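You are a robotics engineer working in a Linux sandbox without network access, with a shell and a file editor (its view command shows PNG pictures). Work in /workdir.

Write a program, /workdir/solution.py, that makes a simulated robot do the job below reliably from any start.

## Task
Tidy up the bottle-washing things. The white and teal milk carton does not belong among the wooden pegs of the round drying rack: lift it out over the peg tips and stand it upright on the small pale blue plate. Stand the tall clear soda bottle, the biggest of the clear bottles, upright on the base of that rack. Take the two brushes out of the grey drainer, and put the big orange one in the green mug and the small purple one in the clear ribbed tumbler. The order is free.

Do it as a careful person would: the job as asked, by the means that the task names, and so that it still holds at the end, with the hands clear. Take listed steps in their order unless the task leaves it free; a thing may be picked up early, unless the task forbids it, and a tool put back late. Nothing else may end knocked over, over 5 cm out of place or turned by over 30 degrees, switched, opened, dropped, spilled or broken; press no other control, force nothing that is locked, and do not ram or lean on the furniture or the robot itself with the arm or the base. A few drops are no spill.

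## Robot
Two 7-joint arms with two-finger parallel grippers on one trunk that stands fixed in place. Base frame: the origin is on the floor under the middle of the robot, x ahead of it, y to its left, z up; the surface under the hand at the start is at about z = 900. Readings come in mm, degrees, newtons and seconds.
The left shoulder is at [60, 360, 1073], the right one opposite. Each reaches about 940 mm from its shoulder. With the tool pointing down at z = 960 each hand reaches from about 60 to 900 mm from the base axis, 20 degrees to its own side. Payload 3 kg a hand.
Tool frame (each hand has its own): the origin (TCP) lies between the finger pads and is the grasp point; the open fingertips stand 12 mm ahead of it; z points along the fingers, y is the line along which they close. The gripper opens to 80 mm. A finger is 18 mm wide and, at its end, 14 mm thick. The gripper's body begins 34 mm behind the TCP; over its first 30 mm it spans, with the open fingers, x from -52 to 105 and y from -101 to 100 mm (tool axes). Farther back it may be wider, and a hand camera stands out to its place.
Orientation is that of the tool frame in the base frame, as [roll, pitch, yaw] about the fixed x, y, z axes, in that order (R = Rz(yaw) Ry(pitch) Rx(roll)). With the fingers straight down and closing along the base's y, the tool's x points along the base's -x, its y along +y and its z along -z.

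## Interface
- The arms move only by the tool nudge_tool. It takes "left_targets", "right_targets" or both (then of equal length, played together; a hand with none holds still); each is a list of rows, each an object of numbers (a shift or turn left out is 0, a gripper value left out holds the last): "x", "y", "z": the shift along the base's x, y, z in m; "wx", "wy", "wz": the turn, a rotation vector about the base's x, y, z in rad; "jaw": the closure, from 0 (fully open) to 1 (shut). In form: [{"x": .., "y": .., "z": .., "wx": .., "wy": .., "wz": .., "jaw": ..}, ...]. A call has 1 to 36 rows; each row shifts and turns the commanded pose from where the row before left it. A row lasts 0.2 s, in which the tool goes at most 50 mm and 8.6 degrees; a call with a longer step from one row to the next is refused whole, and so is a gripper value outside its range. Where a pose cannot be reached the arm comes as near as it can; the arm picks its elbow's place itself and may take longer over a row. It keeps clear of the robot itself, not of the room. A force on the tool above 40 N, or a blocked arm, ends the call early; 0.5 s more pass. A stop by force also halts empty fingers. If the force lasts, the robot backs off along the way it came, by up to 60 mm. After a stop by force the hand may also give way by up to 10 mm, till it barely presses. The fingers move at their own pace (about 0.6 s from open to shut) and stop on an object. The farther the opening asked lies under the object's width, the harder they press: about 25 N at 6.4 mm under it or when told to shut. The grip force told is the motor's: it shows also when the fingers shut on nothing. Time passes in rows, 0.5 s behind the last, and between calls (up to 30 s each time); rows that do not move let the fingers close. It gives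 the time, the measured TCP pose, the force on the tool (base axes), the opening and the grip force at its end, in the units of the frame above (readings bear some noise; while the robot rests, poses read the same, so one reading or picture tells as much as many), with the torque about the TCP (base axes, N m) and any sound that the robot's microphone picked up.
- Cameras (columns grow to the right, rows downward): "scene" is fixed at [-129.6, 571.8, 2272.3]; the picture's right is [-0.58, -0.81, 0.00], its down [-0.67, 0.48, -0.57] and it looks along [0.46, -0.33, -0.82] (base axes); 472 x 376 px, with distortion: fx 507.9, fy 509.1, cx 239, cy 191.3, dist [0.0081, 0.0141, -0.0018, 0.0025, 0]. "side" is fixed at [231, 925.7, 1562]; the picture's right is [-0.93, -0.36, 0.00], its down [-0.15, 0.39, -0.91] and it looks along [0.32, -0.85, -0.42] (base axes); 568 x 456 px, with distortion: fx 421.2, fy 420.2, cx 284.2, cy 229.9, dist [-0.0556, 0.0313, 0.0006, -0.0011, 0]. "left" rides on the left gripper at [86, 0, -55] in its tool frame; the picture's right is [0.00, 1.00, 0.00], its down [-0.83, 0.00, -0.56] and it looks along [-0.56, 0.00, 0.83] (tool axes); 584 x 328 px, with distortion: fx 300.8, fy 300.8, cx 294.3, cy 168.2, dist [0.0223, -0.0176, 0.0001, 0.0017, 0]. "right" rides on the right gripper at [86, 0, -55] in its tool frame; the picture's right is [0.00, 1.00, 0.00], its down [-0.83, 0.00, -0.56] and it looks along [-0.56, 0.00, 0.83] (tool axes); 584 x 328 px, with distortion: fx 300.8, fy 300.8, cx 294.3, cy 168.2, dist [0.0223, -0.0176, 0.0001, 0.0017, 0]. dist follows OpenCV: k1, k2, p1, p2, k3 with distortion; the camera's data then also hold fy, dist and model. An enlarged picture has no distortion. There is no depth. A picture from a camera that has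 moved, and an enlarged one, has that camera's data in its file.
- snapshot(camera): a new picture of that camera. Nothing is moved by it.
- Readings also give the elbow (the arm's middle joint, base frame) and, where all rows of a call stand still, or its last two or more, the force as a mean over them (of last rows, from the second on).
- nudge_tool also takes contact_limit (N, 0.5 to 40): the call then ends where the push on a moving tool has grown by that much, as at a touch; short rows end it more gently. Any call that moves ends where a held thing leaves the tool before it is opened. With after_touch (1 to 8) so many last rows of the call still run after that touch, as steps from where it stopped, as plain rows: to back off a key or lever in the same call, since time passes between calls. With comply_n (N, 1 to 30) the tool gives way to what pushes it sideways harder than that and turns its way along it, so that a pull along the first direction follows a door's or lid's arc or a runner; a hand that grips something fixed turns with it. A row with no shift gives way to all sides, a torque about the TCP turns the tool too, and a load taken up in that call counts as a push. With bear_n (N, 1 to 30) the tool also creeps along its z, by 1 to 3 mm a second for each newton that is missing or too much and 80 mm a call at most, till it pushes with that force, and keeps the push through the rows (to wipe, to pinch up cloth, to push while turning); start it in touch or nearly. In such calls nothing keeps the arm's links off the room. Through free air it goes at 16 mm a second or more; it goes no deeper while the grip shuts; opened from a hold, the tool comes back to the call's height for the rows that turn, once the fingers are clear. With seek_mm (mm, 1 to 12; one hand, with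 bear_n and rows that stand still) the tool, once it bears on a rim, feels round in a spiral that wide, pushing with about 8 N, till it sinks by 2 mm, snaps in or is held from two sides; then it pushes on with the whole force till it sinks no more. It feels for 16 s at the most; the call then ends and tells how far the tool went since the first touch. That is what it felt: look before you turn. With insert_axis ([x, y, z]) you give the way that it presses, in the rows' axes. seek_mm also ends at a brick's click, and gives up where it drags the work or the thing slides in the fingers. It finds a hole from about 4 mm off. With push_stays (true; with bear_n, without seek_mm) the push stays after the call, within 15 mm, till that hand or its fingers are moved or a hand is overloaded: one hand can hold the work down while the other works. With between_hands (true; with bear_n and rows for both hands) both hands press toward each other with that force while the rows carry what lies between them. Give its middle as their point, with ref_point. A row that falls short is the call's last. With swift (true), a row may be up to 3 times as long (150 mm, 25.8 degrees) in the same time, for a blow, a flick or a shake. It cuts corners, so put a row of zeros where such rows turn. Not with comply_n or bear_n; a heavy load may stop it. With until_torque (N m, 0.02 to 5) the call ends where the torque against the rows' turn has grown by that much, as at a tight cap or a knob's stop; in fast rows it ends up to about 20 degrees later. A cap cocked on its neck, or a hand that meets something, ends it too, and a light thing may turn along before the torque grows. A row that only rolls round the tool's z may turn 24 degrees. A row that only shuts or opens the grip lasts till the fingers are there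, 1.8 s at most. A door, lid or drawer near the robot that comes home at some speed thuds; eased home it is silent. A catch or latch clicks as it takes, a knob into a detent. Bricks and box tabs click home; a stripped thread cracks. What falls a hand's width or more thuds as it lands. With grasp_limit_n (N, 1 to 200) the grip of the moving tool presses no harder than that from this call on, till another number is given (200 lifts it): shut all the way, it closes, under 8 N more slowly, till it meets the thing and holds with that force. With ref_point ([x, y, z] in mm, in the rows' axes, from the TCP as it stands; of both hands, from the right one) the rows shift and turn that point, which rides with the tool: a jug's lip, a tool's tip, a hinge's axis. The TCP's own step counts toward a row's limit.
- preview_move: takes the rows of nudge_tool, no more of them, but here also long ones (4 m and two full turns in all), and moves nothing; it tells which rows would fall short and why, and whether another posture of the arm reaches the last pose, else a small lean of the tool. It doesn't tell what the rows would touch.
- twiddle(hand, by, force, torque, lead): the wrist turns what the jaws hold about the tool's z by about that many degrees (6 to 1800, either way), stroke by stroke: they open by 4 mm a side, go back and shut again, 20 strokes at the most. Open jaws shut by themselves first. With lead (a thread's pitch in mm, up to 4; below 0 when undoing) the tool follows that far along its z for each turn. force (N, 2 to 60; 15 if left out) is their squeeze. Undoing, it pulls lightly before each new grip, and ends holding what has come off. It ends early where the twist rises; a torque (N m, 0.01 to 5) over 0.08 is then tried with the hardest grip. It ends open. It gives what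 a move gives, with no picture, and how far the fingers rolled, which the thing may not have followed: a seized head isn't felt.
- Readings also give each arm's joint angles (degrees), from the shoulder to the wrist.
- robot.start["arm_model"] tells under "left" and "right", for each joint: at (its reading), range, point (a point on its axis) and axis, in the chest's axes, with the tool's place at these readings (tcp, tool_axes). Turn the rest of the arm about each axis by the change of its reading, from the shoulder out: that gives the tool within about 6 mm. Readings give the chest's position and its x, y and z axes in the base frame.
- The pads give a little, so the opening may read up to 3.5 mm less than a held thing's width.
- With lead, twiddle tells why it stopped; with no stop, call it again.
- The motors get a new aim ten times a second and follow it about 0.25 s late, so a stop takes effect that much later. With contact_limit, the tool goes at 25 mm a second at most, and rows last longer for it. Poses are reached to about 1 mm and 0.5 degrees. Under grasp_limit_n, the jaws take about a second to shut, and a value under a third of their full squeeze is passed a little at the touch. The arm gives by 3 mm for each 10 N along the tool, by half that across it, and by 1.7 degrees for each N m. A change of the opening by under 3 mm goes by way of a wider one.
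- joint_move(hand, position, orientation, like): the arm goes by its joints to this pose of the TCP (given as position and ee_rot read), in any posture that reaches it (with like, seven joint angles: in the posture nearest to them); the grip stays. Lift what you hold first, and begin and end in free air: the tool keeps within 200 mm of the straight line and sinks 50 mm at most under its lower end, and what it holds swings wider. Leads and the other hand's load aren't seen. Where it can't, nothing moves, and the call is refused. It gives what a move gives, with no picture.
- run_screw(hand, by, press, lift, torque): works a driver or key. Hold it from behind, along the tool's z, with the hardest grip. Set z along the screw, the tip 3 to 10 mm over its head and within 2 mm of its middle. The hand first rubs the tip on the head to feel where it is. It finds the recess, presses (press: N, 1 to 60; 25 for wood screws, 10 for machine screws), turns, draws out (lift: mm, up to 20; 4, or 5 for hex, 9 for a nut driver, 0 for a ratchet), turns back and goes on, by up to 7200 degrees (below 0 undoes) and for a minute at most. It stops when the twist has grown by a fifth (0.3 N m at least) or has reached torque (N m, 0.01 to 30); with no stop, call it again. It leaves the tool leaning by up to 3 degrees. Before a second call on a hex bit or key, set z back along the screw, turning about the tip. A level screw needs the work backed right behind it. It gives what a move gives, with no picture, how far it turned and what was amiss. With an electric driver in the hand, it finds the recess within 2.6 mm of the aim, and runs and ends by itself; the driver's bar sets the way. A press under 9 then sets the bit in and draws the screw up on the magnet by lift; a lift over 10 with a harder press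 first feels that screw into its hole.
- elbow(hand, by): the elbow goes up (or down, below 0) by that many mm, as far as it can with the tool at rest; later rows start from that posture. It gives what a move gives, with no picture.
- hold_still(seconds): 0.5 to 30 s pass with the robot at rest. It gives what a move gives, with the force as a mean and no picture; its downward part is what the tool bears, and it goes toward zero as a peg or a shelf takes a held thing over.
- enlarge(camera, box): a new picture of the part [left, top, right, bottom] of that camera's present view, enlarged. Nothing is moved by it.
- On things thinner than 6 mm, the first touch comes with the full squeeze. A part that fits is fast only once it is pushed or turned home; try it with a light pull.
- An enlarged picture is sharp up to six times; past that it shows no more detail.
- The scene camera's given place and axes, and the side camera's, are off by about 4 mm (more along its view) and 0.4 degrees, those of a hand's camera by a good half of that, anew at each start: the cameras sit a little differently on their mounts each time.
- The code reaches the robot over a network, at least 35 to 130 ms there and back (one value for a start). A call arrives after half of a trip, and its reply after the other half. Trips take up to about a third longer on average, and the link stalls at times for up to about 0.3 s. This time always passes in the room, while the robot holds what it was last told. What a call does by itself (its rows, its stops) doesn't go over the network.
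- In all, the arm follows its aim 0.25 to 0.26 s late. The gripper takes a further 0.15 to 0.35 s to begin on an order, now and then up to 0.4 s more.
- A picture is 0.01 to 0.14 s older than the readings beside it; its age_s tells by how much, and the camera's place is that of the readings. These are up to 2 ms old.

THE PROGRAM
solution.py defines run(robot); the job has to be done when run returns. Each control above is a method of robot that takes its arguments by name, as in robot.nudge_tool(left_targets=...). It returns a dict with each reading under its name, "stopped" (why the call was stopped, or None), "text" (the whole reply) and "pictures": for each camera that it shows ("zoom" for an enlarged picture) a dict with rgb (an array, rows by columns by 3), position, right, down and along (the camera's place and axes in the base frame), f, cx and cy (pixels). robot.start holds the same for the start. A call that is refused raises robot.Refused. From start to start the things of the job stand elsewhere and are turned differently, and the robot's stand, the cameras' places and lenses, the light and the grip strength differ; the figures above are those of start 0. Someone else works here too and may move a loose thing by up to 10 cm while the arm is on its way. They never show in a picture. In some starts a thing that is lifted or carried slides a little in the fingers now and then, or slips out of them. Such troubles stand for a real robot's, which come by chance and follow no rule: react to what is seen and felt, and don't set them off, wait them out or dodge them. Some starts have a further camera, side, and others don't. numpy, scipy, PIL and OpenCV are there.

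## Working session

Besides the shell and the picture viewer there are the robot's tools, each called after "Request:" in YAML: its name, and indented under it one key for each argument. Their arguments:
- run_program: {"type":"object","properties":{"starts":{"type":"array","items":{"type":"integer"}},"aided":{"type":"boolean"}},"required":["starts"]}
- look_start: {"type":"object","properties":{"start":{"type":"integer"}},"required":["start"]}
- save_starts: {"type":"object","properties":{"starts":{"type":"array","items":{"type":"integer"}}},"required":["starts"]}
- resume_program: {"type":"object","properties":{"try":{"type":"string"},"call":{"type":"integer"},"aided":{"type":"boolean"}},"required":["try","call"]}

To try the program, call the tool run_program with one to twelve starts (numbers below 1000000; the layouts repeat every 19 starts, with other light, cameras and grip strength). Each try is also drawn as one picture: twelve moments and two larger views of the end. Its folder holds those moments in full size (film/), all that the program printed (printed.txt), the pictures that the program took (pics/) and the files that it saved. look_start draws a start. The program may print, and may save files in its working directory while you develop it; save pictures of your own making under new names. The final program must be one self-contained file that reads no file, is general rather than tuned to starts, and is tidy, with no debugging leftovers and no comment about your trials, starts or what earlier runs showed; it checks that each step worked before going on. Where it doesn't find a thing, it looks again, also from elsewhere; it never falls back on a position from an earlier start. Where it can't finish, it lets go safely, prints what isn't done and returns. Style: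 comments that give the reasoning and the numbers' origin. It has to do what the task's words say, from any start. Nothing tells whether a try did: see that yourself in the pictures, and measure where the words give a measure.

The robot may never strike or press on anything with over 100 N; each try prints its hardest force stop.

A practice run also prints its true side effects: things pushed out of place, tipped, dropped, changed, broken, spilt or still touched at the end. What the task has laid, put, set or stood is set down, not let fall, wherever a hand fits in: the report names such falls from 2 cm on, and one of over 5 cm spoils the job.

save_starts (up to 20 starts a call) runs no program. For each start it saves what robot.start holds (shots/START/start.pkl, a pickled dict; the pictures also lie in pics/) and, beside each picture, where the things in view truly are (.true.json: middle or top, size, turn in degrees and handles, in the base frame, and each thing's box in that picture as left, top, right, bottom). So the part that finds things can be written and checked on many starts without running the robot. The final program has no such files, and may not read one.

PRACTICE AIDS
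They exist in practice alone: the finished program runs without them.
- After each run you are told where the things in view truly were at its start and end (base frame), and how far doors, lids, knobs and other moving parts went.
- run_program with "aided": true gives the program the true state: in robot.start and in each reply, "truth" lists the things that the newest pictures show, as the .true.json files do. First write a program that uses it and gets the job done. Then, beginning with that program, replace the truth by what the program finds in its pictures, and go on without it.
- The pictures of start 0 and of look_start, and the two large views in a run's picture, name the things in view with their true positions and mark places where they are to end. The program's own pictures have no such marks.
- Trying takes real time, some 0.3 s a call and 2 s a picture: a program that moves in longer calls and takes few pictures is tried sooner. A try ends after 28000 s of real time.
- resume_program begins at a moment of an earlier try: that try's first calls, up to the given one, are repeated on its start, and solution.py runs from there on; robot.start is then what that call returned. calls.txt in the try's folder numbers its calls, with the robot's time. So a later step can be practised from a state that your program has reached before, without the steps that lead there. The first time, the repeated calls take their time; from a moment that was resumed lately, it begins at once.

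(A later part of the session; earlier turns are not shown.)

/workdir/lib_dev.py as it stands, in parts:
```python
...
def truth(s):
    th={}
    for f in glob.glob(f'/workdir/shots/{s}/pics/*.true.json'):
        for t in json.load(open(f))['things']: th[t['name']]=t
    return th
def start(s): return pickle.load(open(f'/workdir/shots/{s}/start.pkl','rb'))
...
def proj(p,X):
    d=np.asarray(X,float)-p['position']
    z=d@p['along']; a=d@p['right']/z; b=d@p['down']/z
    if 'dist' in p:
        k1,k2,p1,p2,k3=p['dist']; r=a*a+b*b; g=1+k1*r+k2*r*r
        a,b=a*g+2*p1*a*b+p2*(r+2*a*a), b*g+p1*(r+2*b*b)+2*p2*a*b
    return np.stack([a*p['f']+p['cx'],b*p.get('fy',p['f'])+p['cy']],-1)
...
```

```bash
mkdir -p /workdir/src; cd /workdir/src; cat > p0_head.py <<'E'
"""Tidy up the bottle-washing things.

The orange brush goes into the green mug, the purple brush into the tumbler, the milk carton from
the drying rack onto the plate, and the soda bottle onto the rack's base.

Every thing is found by matching its measured shape to the pictures of the hand cameras. One hand
works while the other watches from the side. Grasps, set-downs and paths are picked from many
candidates by the room they leave. After each step the result is looked at, and a step that did
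not work is begun again from wherever the thing now is.

Lengths are in mm and angles in degrees. A pose is a 4 x 4 matrix in the base frame, and most
functions take a stack of poses as well as a single one.
"""
import itertools

import cv2
import numpy as np
from scipy.spatial.transform import Rotation

COUNTER = 900.0  # height of the work surface, from the robot's description
UP = np.array([0.0, 0.0, 1.0])
FLAT = np.array([1.0, 1.0, 0.0])


# ---------------------------------------------------------------------------------- geometry

def unit(v):
    v = np.asarray(v, float)
    return v / np.maximum(np.linalg.norm(v, axis=-1, keepdims=True), 1e-9)


def vectors(x, y, z):
    return np.stack(np.broadcast_arrays(x, y, z), -1)


def direction(heading, dip=0.0):
    """The unit vector with that compass heading (0 is ahead), dipping below the horizontal."""
    heading, dip = np.radians(heading), np.radians(dip)
    return vectors(np.cos(heading) * np.cos(dip), np.sin(heading) * np.cos(dip), -np.sin(dip))


def heading_of(v):
    return np.degrees(np.arctan2(v[..., 1], v[..., 0]))


def angle_between(a, b):
    return np.degrees(np.arccos(np.clip(np.sum(unit(a) * unit(b), -1), -1, 1)))


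def flat_distance(a, b):
    return np.linalg.norm((a - b) * FLAT, axis=-1)


def pose_of(position, rotation=np.eye(3)):
    position = np.asarray(position, float)
    pose = np.zeros(np.broadcast_shapes(position.shape[:-1], rotation.shape[:-2]) + (4, 4))
    pose[..., :3, :3], pose[..., :3, 3], pose[..., 3, 3] = rotation, position, 1
    return pose


def place(pose):
    return pose[..., :3, 3]


def axis(pose, index=2):
    return pose[..., :3, index]


def tilt(pose):
    return angle_between(axis(pose), UP)


def shifted(pose, by):
    return pose_of(place(pose) + by, pose[..., :3, :3])


def turn(about, degrees=1.0):
    """Rotation matrices about unit vectors; with degrees left out, from rotation vectors."""
    vector = np.asarray(about, float) * np.asarray(degrees, float)[..., None]
    matrix = Rotation.from_rotvec(vector.reshape(-1, 3), degrees=True).as_matrix()
    return matrix.reshape(vector.shape[:-1] + (3, 3))


def turn_between(start, end):
    """The rotation vector (base axes, degrees) that leads from one pose to another."""
    matrix = end[..., :3, :3] @ np.swapaxes(start[..., :3, :3], -1, -2)
    vector = Rotation.from_matrix(matrix.reshape(-1, 3, 3)).as_rotvec(degrees=True)
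    return vector.reshape(matrix.shape[:-1])


def frame(z, towards_x):
    """The rotation with that z axis whose x axis lies as near as it can to towards_x."""
    z = unit(z)
    y = unit(np.cross(z, towards_x))
    return np.stack(np.broadcast_arrays(np.cross(y, z), y, z), -1)


def between(start, end, share):
    share = np.asarray(share, float)[..., None]
    return pose_of(place(start) + (place(end) - place(start)) * share,
                   turn(turn_between(start, end) * share) @ start[..., :3, :3])


def transform(pose, points):
    return points @ np.swapaxes(pose[..., :3, :3], -1, -2) + place(pose)[..., None, :]


def combinations(*choices):
    """One flat array for each argument; together they run through all combinations."""
    return np.array(list(itertools.product(*choices)), float).T

E
cat > p1_see.py <<'E'

# ------------------------------------------------------------------------------------ seeing

# A colour is a sector of the plane (log red/green, log blue/green) after white balance, which
# shade and exposure hardly change: hue, half its range, least and most saturation. The values
# were read off pictures of the things. The ranges part the orange brush from the bananas (-76),
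# and the purple one from the rack and the soap label (130).
COLOURS = {
    "green": (-120, 22, 0.25, 9),
    "orange": (-60, 11, 0.40, 9),
    "purple": (95, 20, 0.11, 9),
    "teal": (178, 20, 0.22, 9),
    "slate": (128, 22, 0.09, 9),
    "pale blue": (168, 30, 0.05, 0.25),
    "wood": (-58, 25, 0.07, 0.40),
}


class View:
    """A picture, freed of distortion, with maps of its edges and colours."""

    def __init__(self, picture):
        self.rgb = np.ascontiguousarray(picture["rgb"])
        self.height, self.width = self.rgb.shape[:2]
        lens = np.array([[picture["f"], 0, picture["cx"]],
                         [0, picture.get("fy", picture["f"]), picture["cy"]], [0, 0, 1]], float)
        if picture.get("dist") is not None:
            maps = cv2.initUndistortRectifyMap(lens, np.array(picture["dist"], float), None, lens,
                                               (self.width, self.height), cv2.CV_32FC1)
            self.rgb = cv2.remap(self.rgb, *maps, cv2.INTER_CUBIC, borderMode=cv2.BORDER_REPLICATE)
        self.eye = np.array(picture["position"], float)
        self.projection = lens @ np.array([picture["right"], picture["down"], picture["along"]])
        # The 8 grey levels keep the grain of dark parts from being blown up by the logarithm.
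        self.log = np.log(cv2.GaussianBlur(self.rgb.astype(np.float32), (0, 0), 0.8) + 8)
        self.chroma = self._balanced_chroma()
        self._maps = {}

    def _balanced_chroma(self):
        """White is the commonest tint of the brighter half: the counter, or the wall's grout."""
        chroma = self.log[..., [0, 2]] - self.log[..., 1:2]
        light = self.log.mean(2)
        bright = chroma[(light >= np.median(light)) & (light <= np.percentile(light, 97))]
        white = np.median(bright, 0)
        for radius in (0.12, 0.08, 0.05, 0.05):
            near = bright[np.linalg.norm(bright - white, axis=1) < radius]
            white = near.mean(0) if len(near) else white
        return chroma - white

    def _edges(self):
        """Edge strength (0 to 1) times the cosine and sine of twice the edge's direction.

        Doubling the angle drops which side is the darker one: clear things are lighter than
        their background in one view and darker in the next. Strength is taken relative to the
        strongest edge nearby, so that a faint outline counts as much as a bold one.
        """
        gx, gy = (cv2.Scharr(self.log, cv2.CV_32F, *order, scale=1 / 32)
                  for order in ((1, 0), (0, 1)))
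        xx, yy, xy = (gx * gx).mean(2), (gy * gy).mean(2), (gx * gy).mean(2)
        strength = np.sqrt(xx + yy)
        grain = 0.008  # about twice the gradient that the grain makes on the bare counter
        scale = (strength + 1e-6) * np.hypot(cv2.dilate(strength, np.ones((5, 5))), grain)
        return np.dstack([(yy - xx) / scale, -2 * xy / scale])

    def _colour(self, name):
        hue, spread, least, most = COLOURS[name]
        off = np.abs((heading_of(self.chroma) - hue + 180) % 360 - 180)
        saturation = np.linalg.norm(self.chroma, axis=2)
        margin = np.minimum(1 - off / spread,
                            np.minimum(saturation / least - 1, 1 - saturation / most))
        return np.clip(0.5 + 2 * margin, 0, 1)

    def map(self, kind, blur=0.0):
        if (kind, blur) not in self._maps:
            if blur:
                # Blurring flattens a line; the gain brings a clean edge back to about 1.
                gain = np.hypot(1, blur / 1.4) if kind == "edge" else 1
                found = cv2.GaussianBlur(self.map(kind), (0, 0), blur) * gain
            else:
                found = self._edges() if kind == "edge" else self._colour(kind)
            self._maps[kind, blur] = found.astype(np.float32)
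        return self._maps[kind, blur]

    def pixels(self, rays):
        """Columns, rows and visibility of points already multiplied by the projection."""
        depth = np.maximum(rays[..., 2], 1)
        u, v = (rays[..., 0] / depth).astype(np.float32), (rays[..., 1] / depth).astype(np.float32)
        return u, v, (depth > 20) & (u > 1) & (v > 1) & (u < self.width - 2) & (v < self.height - 2)

    def sample(self, image, points):
        """The image's values at a table of points of the room, and which points are in view."""
        u, v, seen = self.pixels((points - self.eye) @ self.projection.T)
        return cv2.remap(image, u, v, cv2.INTER_LINEAR), seen

    def agreement(self, poses, marks, blur):
        """For each pose, the summed agreement with a group of marks and their weight in view."""
        kind, points, tangents, weights = marks
        onto = np.swapaxes(self.projection @ poses[:, :3, :3], 1, 2).astype(np.float32)
        origin = ((place(poses) - self.eye) @ self.projection.T).astype(np.float32)
        u, v, seen = self.pixels(points.astype(np.float32) @ onto + origin[:, None])
        values = cv2.remap(self.map(kind, blur), u, v, cv2.INTER_LINEAR)
        if kind == "edge":
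            tangents = tangents.astype(np.float32) @ onto
            du, dv = tangents[..., 0] - u * tangents[..., 2], tangents[..., 1] - v * tangents[..., 2]
            values = ((values[..., 0] * (du * du - dv * dv) + values[..., 1] * 2 * du * dv)
                      / (du * du + dv * dv + 1e-9))
        weights = seen * weights
        return (values * weights).sum(1), weights.sum(1)


# A shape's own frame has its origin in the middle of its foot and z along its length. From the
# camera's place in that frame (eye, one row for each pose tried), a shape tells what a picture
# should show: groups of marks (kind, points, tangents, weights), each with its share of the score.

def around(eye, height, radius, angle):
    """Points about the z axis; the angle (radians) counts from the side that faces the eye."""
    angle = (np.arctan2(eye[:, 1:2], eye[:, 0:1]) + angle).astype(np.float32)
    return vectors(radius * np.cos(angle), radius * np.sin(angle), height)


def ring_edges(eye, height, radius, count, arc=360):
    angle = np.radians(arc) * ((np.arange(count) + 0.5) / count - 0.5)
    return "edge", around(eye, height, radius, angle), around(eye, 0, 1, angle + np.pi / 2), 1


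def outline(eye, profile, count):
    """Points and tangents of the two sides of a turned profile, and whether they show."""
    heights, radii = np.array(profile, float).T
    height = np.tile(np.linspace(heights[0], heights[-1], 2 * count + 1)[1::2], 2)
    radius = np.interp(height, heights, radii)
    slope = np.interp(height + 0.5, heights, radii) - np.interp(height - 0.5, heights, radii)
    # The outline lies where the surface's normal is square to the line of sight.
    cosine = (radius + slope * (eye[:, 2:] - height)) / (np.hypot(eye[:, :1], eye[:, 1:2]) + 1e-6)
    angle = np.arccos(np.clip(cosine, -1, 1)) * np.repeat([1, -1], count)
    return around(eye, height, radius, angle), around(eye, 1, slope, angle), np.abs(cosine) < 1


def patch(colour, eye, heights, radii, angles):
    height, radius, angle = combinations(heights, radii, np.radians(angles))
    return colour, around(eye, height, radius, angle), None, 1


def beyond_end(colour, eye, height, radius, outward):
    """Marks just past the outline of a cylinder's end (outward is +1 at its top, -1 at its foot)."""
    far_side = np.where((eye[:, 2:] - height) * outward > 0, np.pi, 0)
    return colour, around(eye, height, radius, far_side + np.linspace(-1.2, 1.2, 5)), None, 1


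ALL_ROUND = np.arange(0, 360, 30)

# The sizes below were measured in enlarged pictures of each thing.


def plate_marks(eye):
    return [(0.5, ring_edges(eye, 19, 88, 40)),
            (0.5, patch("pale blue", eye, [15], [62, 80], ALL_ROUND)),
            (-0.4, patch("pale blue", eye, [19], [97], ALL_ROUND))]


def mug_marks(eye):
    return [(0.35, ring_edges(eye, 118, 45.5, 24)),
            (0.2, ("edge", *outline(eye, [(5, 41), (118, 46)], 6))),
            (0.45, patch("green", eye, [12, 45, 80, 108], [42], [-55, -20, 20, 55])),
            (-0.3, ("green", *outline(eye, [(0, 50), (118, 54)], 4)))]


def tumbler_marks(eye):
    return [(0.45, ring_edges(eye, 135, 33, 28)),
            (0.2, ring_edges(eye, 1, 27.5, 16)),
            (0.35, ("edge", *outline(eye, [(0, 28.5), (135, 34)], 8)))]


def bottle_marks(eye):
    return [(0.25, ring_edges(eye, 225, 19, 16)),
            (0.25, ring_edges(eye, 2, 35.5, 20)),
            (0.5, ("edge", *outline(eye, [(0, 36), (139, 37.5), (203, 19.5), (225, 19.5)], 12)))]


# Six pegs, 12 mm thick, on a circle of 61 mm radius; their tips are 200 and 170 mm up in turn.
PEGS = direction(np.arange(0, 360, 60)) * 61 + np.outer([200, 170] * 3, UP)
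RACK_BASE = 22


def rack_base_marks(eye):
    return [(0.35, ring_edges(eye, RACK_BASE, 85, 30)),
            (0.15, ring_edges(eye, 1, 87, 10, arc=140)),
            (0.5, patch("slate", eye, [RACK_BASE], [77], ALL_ROUND)),
            (-0.4, patch("slate", eye, [RACK_BASE / 2], [108], ALL_ROUND))]


def rack_marks(eye):
    peg, share = combinations(range(len(PEGS)), [0.2, 0.45, 0.7, 0.87, 0.93, 0.98])
    tips = PEGS[peg.astype(int)]
    middle = tips * vectors(1, 1, share)
    side = 6 * unit(np.cross(eye[:, None] - middle, UP))
    sides = np.concatenate([middle + side, middle - side], 1)
    return ([(0.5 * weight, marks) for weight, marks in rack_base_marks(eye)]
            + [(0.25, ("edge", sides, UP[None], 1)), (0.25, ("wood", middle, None, 1))])


CARTON_HALF = np.array([46.0, 30.0, 95.0])


def carton_marks(eye):
    """The box's edges, and the teal band (148 to 188 mm up) on all sides but the one at +y."""
    points, tangents, shows = [], [], []
    middle = CARTON_HALF * UP
    for along, (a, b) in enumerate(((1, 2), (0, 2), (0, 1))):
        steps = np.linspace(-0.85, 0.85, 7 if along == 2 else 5)
        for sign_a, sign_b, step in itertools.product((1, -1), (1, -1), steps):
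            corner = np.zeros(3)
            corner[[a, b, along]] = sign_a, sign_b, step
            points.append(middle + corner * CARTON_HALF)
            tangents.append(np.eye(3)[along])
            shows.append((((eye - middle) * corner)[:, [a, b]] > CARTON_HALF[[a, b]]).any(1))

    def band(heights):
        side, step, height = combinations([0, 180, 270], [-0.75, 0, 0.75], heights)
        normal = direction(side)
        spots = (normal + direction(side + 90) * step[:, None]) * CARTON_HALF + np.outer(height, UP)
        return "teal", spots, None, np.sum(unit(eye[:, None] - spots) * normal, -1) > 0.15

    return [(0.6, ("edge", np.array(points), np.array(tangents), np.array(shows).T)),
            (0.4, band([153, 183])), (-0.3, band([110, 140]))]


def big_head_marks(eye):
    """The bristles (165 to 245 mm from the foot, 20 mm radius) and the collar below them."""
    return [(0.6, patch("orange", eye, [170, 187, 205, 223, 240], [16], [0, 90, 180, 270])),
            (0.2, patch("orange", eye, [149, 158], [7], [0, 90, 270])),
            (0.2, ("edge", *outline(eye, [(125, 7.4), (144, 7.4), (145, 9.4), (160, 9.4)], 6))),
            (-0.3, ("orange", *outline(eye, [(165, 22), (245, 22)], 5))),
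            (-0.1, beyond_end("orange", eye, 248, 20, 1)),
            (-0.1, beyond_end("orange", eye, 141, 9.4, -1))]


def big_brush_marks(eye):
    return ([(0.7 * weight, marks) for weight, marks in big_head_marks(eye)]
            + [(0.3, ("edge", *outline(eye, [(0, 7.4), (140, 7.4)], 12)))])


def small_head_marks(eye):
    """The last 36 mm of the purple brush, which is all that shows above a rim."""
    return [(0.7, patch("purple", eye, [137, 147, 157, 164, 168], [4.5], [0, 90, 180, 270])),
            (0.3, ("edge", *outline(eye, [(134, 6.5), (170, 6.5)], 8))),
            (-0.35, ("purple", *outline(eye, [(134, 9), (170, 9)], 5))),
            (-0.2, beyond_end("purple", eye, 172.5, 6.5, 1))]


def small_brush_marks(eye):
    profile = np.array([(0, 4.3), (100, 4.3), (101, 2.9), (112, 2.9), (113, 6.5), (170, 6.5)])
    return [(0.5, ("purple", *outline(eye, profile - [0, 1.7], 28))),
            (0.5, ("edge", *outline(eye, profile, 42))),
            (-0.4, ("purple", *outline(eye, profile + [0, 2], 28)))]


def score(marks, views, poses, blur):
    """How well the views show a shape at each of the poses: 0 by chance, near 1 at best."""
    if len(poses) > 4000:
        return np.concatenate([score(marks, views, part, blur)
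                               for part in np.array_split(poses, len(poses) // 3000 + 1)])
    sums = 0
    for view in views:
        groups = marks(np.einsum("nji,nj->ni", poses[:, :3, :3], view.eye - place(poses)))
        sums = sums + np.array([view.agreement(poses, group, blur) for _, group in groups])
    shares = np.array([share for share, _ in groups])
    # A group counts as half seen at least, so that a sliver at a picture's border cannot win.
    least = np.array([[0.5 * len(views) ** 0.5 * group[1].shape[-2]] for _, group in groups])
    return shares @ (sums[:, 0] / np.maximum(sums[:, 1], least))


def refine(marks, views, pose, freedom, pivot=0.0, blurs=(2.5, 2.5, 2.5, 1.2, 1.2, 1.2, 1.2)):
    """Climb to the best pose nearby, by the cross-entropy method; gives it with its score.

    Each row of freedom is one way in which the pose may be off, and by about how much: a shift
    and a rotation vector, in base axes. Turns are about the point pivot mm up the shape.
    """
    random = np.random.default_rng(0)
    freedom = np.array(freedom, float)
    mean, spread = np.zeros(len(freedom)), np.eye(len(freedom))
    for blur in blurs:
        tries = random.multivariate_normal(mean, spread, 60 * len(freedom))
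        tries[0] = mean
        change = tries @ freedom
        rotation = turn(change[:, 3:]) @ pose[:3, :3]
        poses = pose_of(place(pose) + change[:, :3] + pivot * (axis(pose) - rotation[:, :, 2]),
                        rotation)
        scores = score(marks, views, poses, blur)
        best = np.argsort(-scores)[:len(tries) // 8]
        mean, spread = tries[best].mean(0), 0.85 * np.cov(tries[best].T) + 0.15 * spread
    return poses[best[0]], scores[best[0]]


def best_match(marks, views, poses, freedom, pivot=0.0, peaks=4):
    """Score many poses, refine the best few that are distinct, and give the winner."""
    scores = score(marks, views, poses, 2.5)
    results = []
    for _ in range(peaks):
        pose = poses[scores.argmax()]
        results.append(refine(marks, views, pose, freedom, pivot))
        same_turn = np.abs(poses[:, :3, :3] - pose[:3, :3]).max((1, 2)) < 0.4
        scores[(np.linalg.norm(place(poses) - place(pose), axis=1) < 20) & same_turn] = -1
    return max(results, key=lambda result: result[1])


def colour_spots(colour, views, low, high, step):
    """The points of a box in the room that have the colour in most views that see them."""
    x, y, z = (np.arange(a, b + 1, step) for a, b in zip(low, high))
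    points = vectors(x[:, None, None], y[:, None], z).reshape(len(x), -1, 3)
    votes, voters = 0, 0
    for view in views:
        value, seen = view.sample(view.map(colour), points)
        votes, voters = votes + (value > 0.5) * seen * 1, voters + seen * 1
    return points[(votes >= min(2, len(views))) & (votes >= 0.6 * voters)]


def wall_distance(views):
    """The x of the tiled wall: the plane on which the views agree best about the tiles."""
    y, z = np.arange(-400.0, 500, 4), COUNTER + np.arange(40.0, 300, 4)
    best = (-1.0, 0.0)
    for x in np.arange(700.0, 1250, 4):
        samples = [view.sample(view.log[..., 1], vectors(x, y[:, None], z)) for view in views]
        details = [(image - cv2.blur(image, (9, 9))) * cv2.erode(np.uint8(seen), np.ones((9, 9)))
                   for image, seen in samples]
        together = sum(np.sum(a * b) for a, b in itertools.combinations(details, 2))
        apart = sum(np.sum((a * a + b * b) * (a * b != 0)) / 2
                    for a, b in itertools.combinations(details, 2))
        best = max(best, (together / (apart + 10), x))
    return best

E
cd ..; cat > t1.py <<'E'
import time
from lib_dev import truth,start,ld,mont
exec(open('src/p0_head.py').read()+open('src/p1_see.py').read())
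XY=np.diag([4,4,0,0,0,0.])[:2]
for s in range(19):
    T=truth(s); P=start(s)['pictures']; V=[View(P[k]) for k in('left','right','scene')]
    t=time.time(); out=[str(s),'wall %.2f %d'%wall_distance(V[:2]),'(%d)'%(T['milk carton']['centre'][0]+402)]
    x,y=combinations(np.arange(230,1000,6),np.arange(-650,400,6)); G=pose_of(vectors(x,y,900))
    for n,m in(('soda bottle',bottle_marks),('ribbed tumbler',tumbler_marks),('dessert plate',plate_marks),('green plastic mug',mug_marks),('bottle drying rack',rack_base_marks)):
        p,sc=best_match(m,V,G if m in(bottle_marks,tumbler_marks) else G[::3],XY)
        e=place(p)[:2]-T[n]['centre'][:2]+([0,20] if m is mug_marks else 0)
        out.append(f'{n.split()[-1]} {sc:.2f} {e.round().astype(int)}')
    print(*out,'%.1fs'%(time.time()-t))
E
python3 t1.py
```

```text
0 wall 0.41 884 (902) bottle 0.53 [-7  6] tumbler 0.32 [-16 201] plate 0.63 [-1  1] mug 0.47 [-4  0] rack 0.48 [-5  0] 2.5s
1 wall 0.41 900 (902) bottle 0.36 [5 1] tumbler 0.39 [-2  3] plate 0.72 [ 1 -1] mug 0.44 [13 -2] rack 0.48 [-4  6] 2.3s
2 wall 0.31 1004 (1002) bottle 0.63 [1 2] tumbler 0.51 [2 0] plate 0.76 [ 3 -2] mug 0.60 [2 1] rack 0.50 [-2  1] 3.3s
3 wall 0.52 956 (952) bottle 0.66 [-3 -1] tumbler 0.42 [-443 -602] plate 0.71 [ 3 -4] mug 0.55 [ 2 -2] rack 0.54 [-3 -1] 2.7s
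4 wall 0.45 904 (902) bottle 0.26 [-30 420] tumbler 0.44 [3 4] plate 0.81 [5 2] mug 0.66 [3 2] rack 0.52 [0 2] 3.1s
5 wall 0.15 892 (902) bottle 0.37 [-4  0] tumbler 0.51 [-4 -2] plate 0.78 [-2 -1] mug 0.51 [-4  0] rack 0.56 [-3  1] 2.8s
6 wall 0.33 960 (952) bottle 0.60 [-6 -1] tumbler 0.44 [-2  0] plate 0.75 [ 0 -2] mug 0.60 [-1  3] rack 0.55 [-5 -2] 3.0s
7 wall 0.27 948 (952) bottle 0.50 [-1 10] tumbler 0.41 [-612  -26] plate 0.78 [0 4] mug 0.61 [0 4] rack 0.52 [-1  2] 3.0s
8 wall 0.33 948 (952) bottle 0.65 [1 6] tumbler 0.41 [-533 -551] plate 0.71 [5 5] mug 0.65 [0 2] rack 0.55 [-5 -1] 2.7s
9 wall 0.21 1196 (1002) bottle 0.62 [-1  5] tumbler 0.46 [-471  -28] plate 0.71 [ 2 -1] mug 0.44 [-4  3] rack 0.53 [-1  3] 2.7s
10 wall 0.26 1172 (1002) bottle 0.55 [1 4] tumbler 0.48 [-2  2] plate 0.75 [-1  1] mug 0.60 [-2  2] rack 0.56 [1 0] 2.6s
11 wall 0.33 904 (902) bottle 0.52 [0 2] tumbler 0.40 [-578 -441] plate 0.74 [ 2 -1] mug 0.67 [1 5] rack 0.49 [-1 -1] 2.8s
12 wall 0.48 900 (902) bottle 0.53 [10  1] tumbler 0.46 [ 1 -2] plate 0.72 [6 0] mug 0.56 [2 0] rack 0.50 [4 5] 2.6s
13 wall 0.44 984 (1002) bottle 0.44 [1 1] tumbler 0.39 [-3 -3] plate 0.76 [-1 -5] mug 0.49 [-5 -3] rack 0.51 [-8 -3] 2.5s
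14 wall 0.38 940 (952) bottle 0.50 [-1 -4] tumbler 0.43 [-462 -444] plate 0.78 [ 2 -5] mug 0.61 [ 1 -4] rack 0.54 [-4 -6] 2.3s
15 wall 0.41 960 (952) bottle 0.40 [ 15 -11] tumbler 0.37 [1 1] plate 0.75 [ 4 -2] mug 0.54 [12 -3] rack 0.48 [-2 -3] 2.4s
16 wall 0.16 916 (1002) bottle 0.52 [-8  2] tumbler 0.40 [-606    1] plate 0.69 [-3 -4] mug 0.56 [-4  2] rack 0.52 [-7 -2] 2.4s
17 wall 0.44 900 (902) bottle 0.42 [-2  4] tumbler 0.55 [-2 -1] plate 0.78 [-1  2] mug 0.61 [-2  1] rack 0.55 [-3  0] 2.4s
18 wall 0.22 948 (952) bottle 0.54 [2 2] tumbler 0.41 [-597 -186] plate 0.83 [-1 -1] mug 0.67 [1 1] rack 0.57 [-3  0] 2.5s
```

```bash
cd /workdir && ls && ls src && cat src/p0_head.py
```

```text
aided1.py
aidedlib.py
base0.py
last.sh
lib_dev.py
pics
runs
shots
solution.py
src
start0
t1.py
t_body.py
v
p0_head.py
p1_see.py
"""Tidy up the bottle-washing things.

The orange brush goes into the green mug, the purple brush into the tumbler, the milk carton from
the drying rack onto the plate, and the soda bottle onto the rack's base.

Every thing is found by matching its measured shape to the pictures of the hand cameras. One hand
works while the other watches from the side. Grasps, set-downs and paths are picked from many
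candidates by the room they leave. After each step the result is looked at, and a step that did
not work is begun again from wherever the thing now is.

Lengths are in mm and angles in degrees. A pose is a 4 x 4 matrix in the base frame, and most
functions take a stack of poses as well as a single one.
"""
import itertools

import cv2
import numpy as np
from scipy.spatial.transform import Rotation

COUNTER = 900.0  # height of the work surface, from the robot's description
UP = np.array([0.0, 0.0, 1.0])
FLAT = np.array([1.0, 1.0, 0.0])


# ---------------------------------------------------------------------------------- geometry

def unit(v):
    v = np.asarray(v, float)
    return v / np.maximum(np.linalg.norm(v, axis=-1, keepdims=True), 1e-9)


def vectors(x, y, z):
    return np.stack(np.broadcast_arrays(x, y, z), -1)


def direction(heading, dip=0.0):
    """The unit vector with that compass heading (0 is ahead), dipping below the horizontal."""
    heading, dip = np.radians(heading), np.radians(dip)
    return vectors(np.cos(heading) * np.cos(dip), np.sin(heading) * np.cos(dip), -np.sin(dip))


def heading_of(v):
    return np.degrees(np.arctan2(v[..., 1], v[..., 0]))


def angle_between(a, b):
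    return np.degrees(np.arccos(np.clip(np.sum(unit(a) * unit(b), -1), -1, 1)))


def flat_distance(a, b):
    return np.linalg.norm((a - b) * FLAT, axis=-1)


def pose_of(position, rotation=np.eye(3)):
    position = np.asarray(position, float)
    pose = np.zeros(np.broadcast_shapes(position.shape[:-1], rotation.shape[:-2]) + (4, 4))
    pose[..., :3, :3], pose[..., :3, 3], pose[..., 3, 3] = rotation, position, 1
    return pose


def place(pose):
    return pose[..., :3, 3]


def axis(pose, index=2):
    return pose[..., :3, index]


def tilt(pose):
    return angle_between(axis(pose), UP)


def shifted(pose, by):
    return pose_of(place(pose) + by, pose[..., :3, :3])


def turn(about, degrees=1.0):
    """Rotation matrices about unit vectors; with degrees left out, from rotation vectors."""
    vector = np.asarray(about, float) * np.asarray(degrees, float)[..., None]
    matrix = Rotation.from_rotvec(vector.reshape(-1, 3), degrees=True).as_matrix()
    return matrix.reshape(vector.shape[:-1] + (3, 3))


def turn_between(start, end):
    """The rotation vector (base axes, degrees) that leads from one pose to another."""
    matrix = end[..., :3, :3] @ np.swapaxes(start[..., :3, :3], -1, -2)
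    vector = Rotation.from_matrix(matrix.reshape(-1, 3, 3)).as_rotvec(degrees=True)
    return vector.reshape(matrix.shape[:-1])


def frame(z, towards_x):
    """The rotation with that z axis whose x axis lies as near as it can to towards_x."""
    z = unit(z)
    y = unit(np.cross(z, towards_x))
    return np.stack(np.broadcast_arrays(np.cross(y, z), y, z), -1)


def between(start, end, share):
    share = np.asarray(share, float)[..., None]
    return pose_of(place(start) + (place(end) - place(start)) * share,
                   turn(turn_between(start, end) * share) @ start[..., :3, :3])


def transform(pose, points):
    return points @ np.swapaxes(pose[..., :3, :3], -1, -2) + place(pose)[..., None, :]


def combinations(*choices):
    """One flat array for each argument; together they run through all combinations."""
    return np.array(list(itertools.product(*choices)), float).T
```

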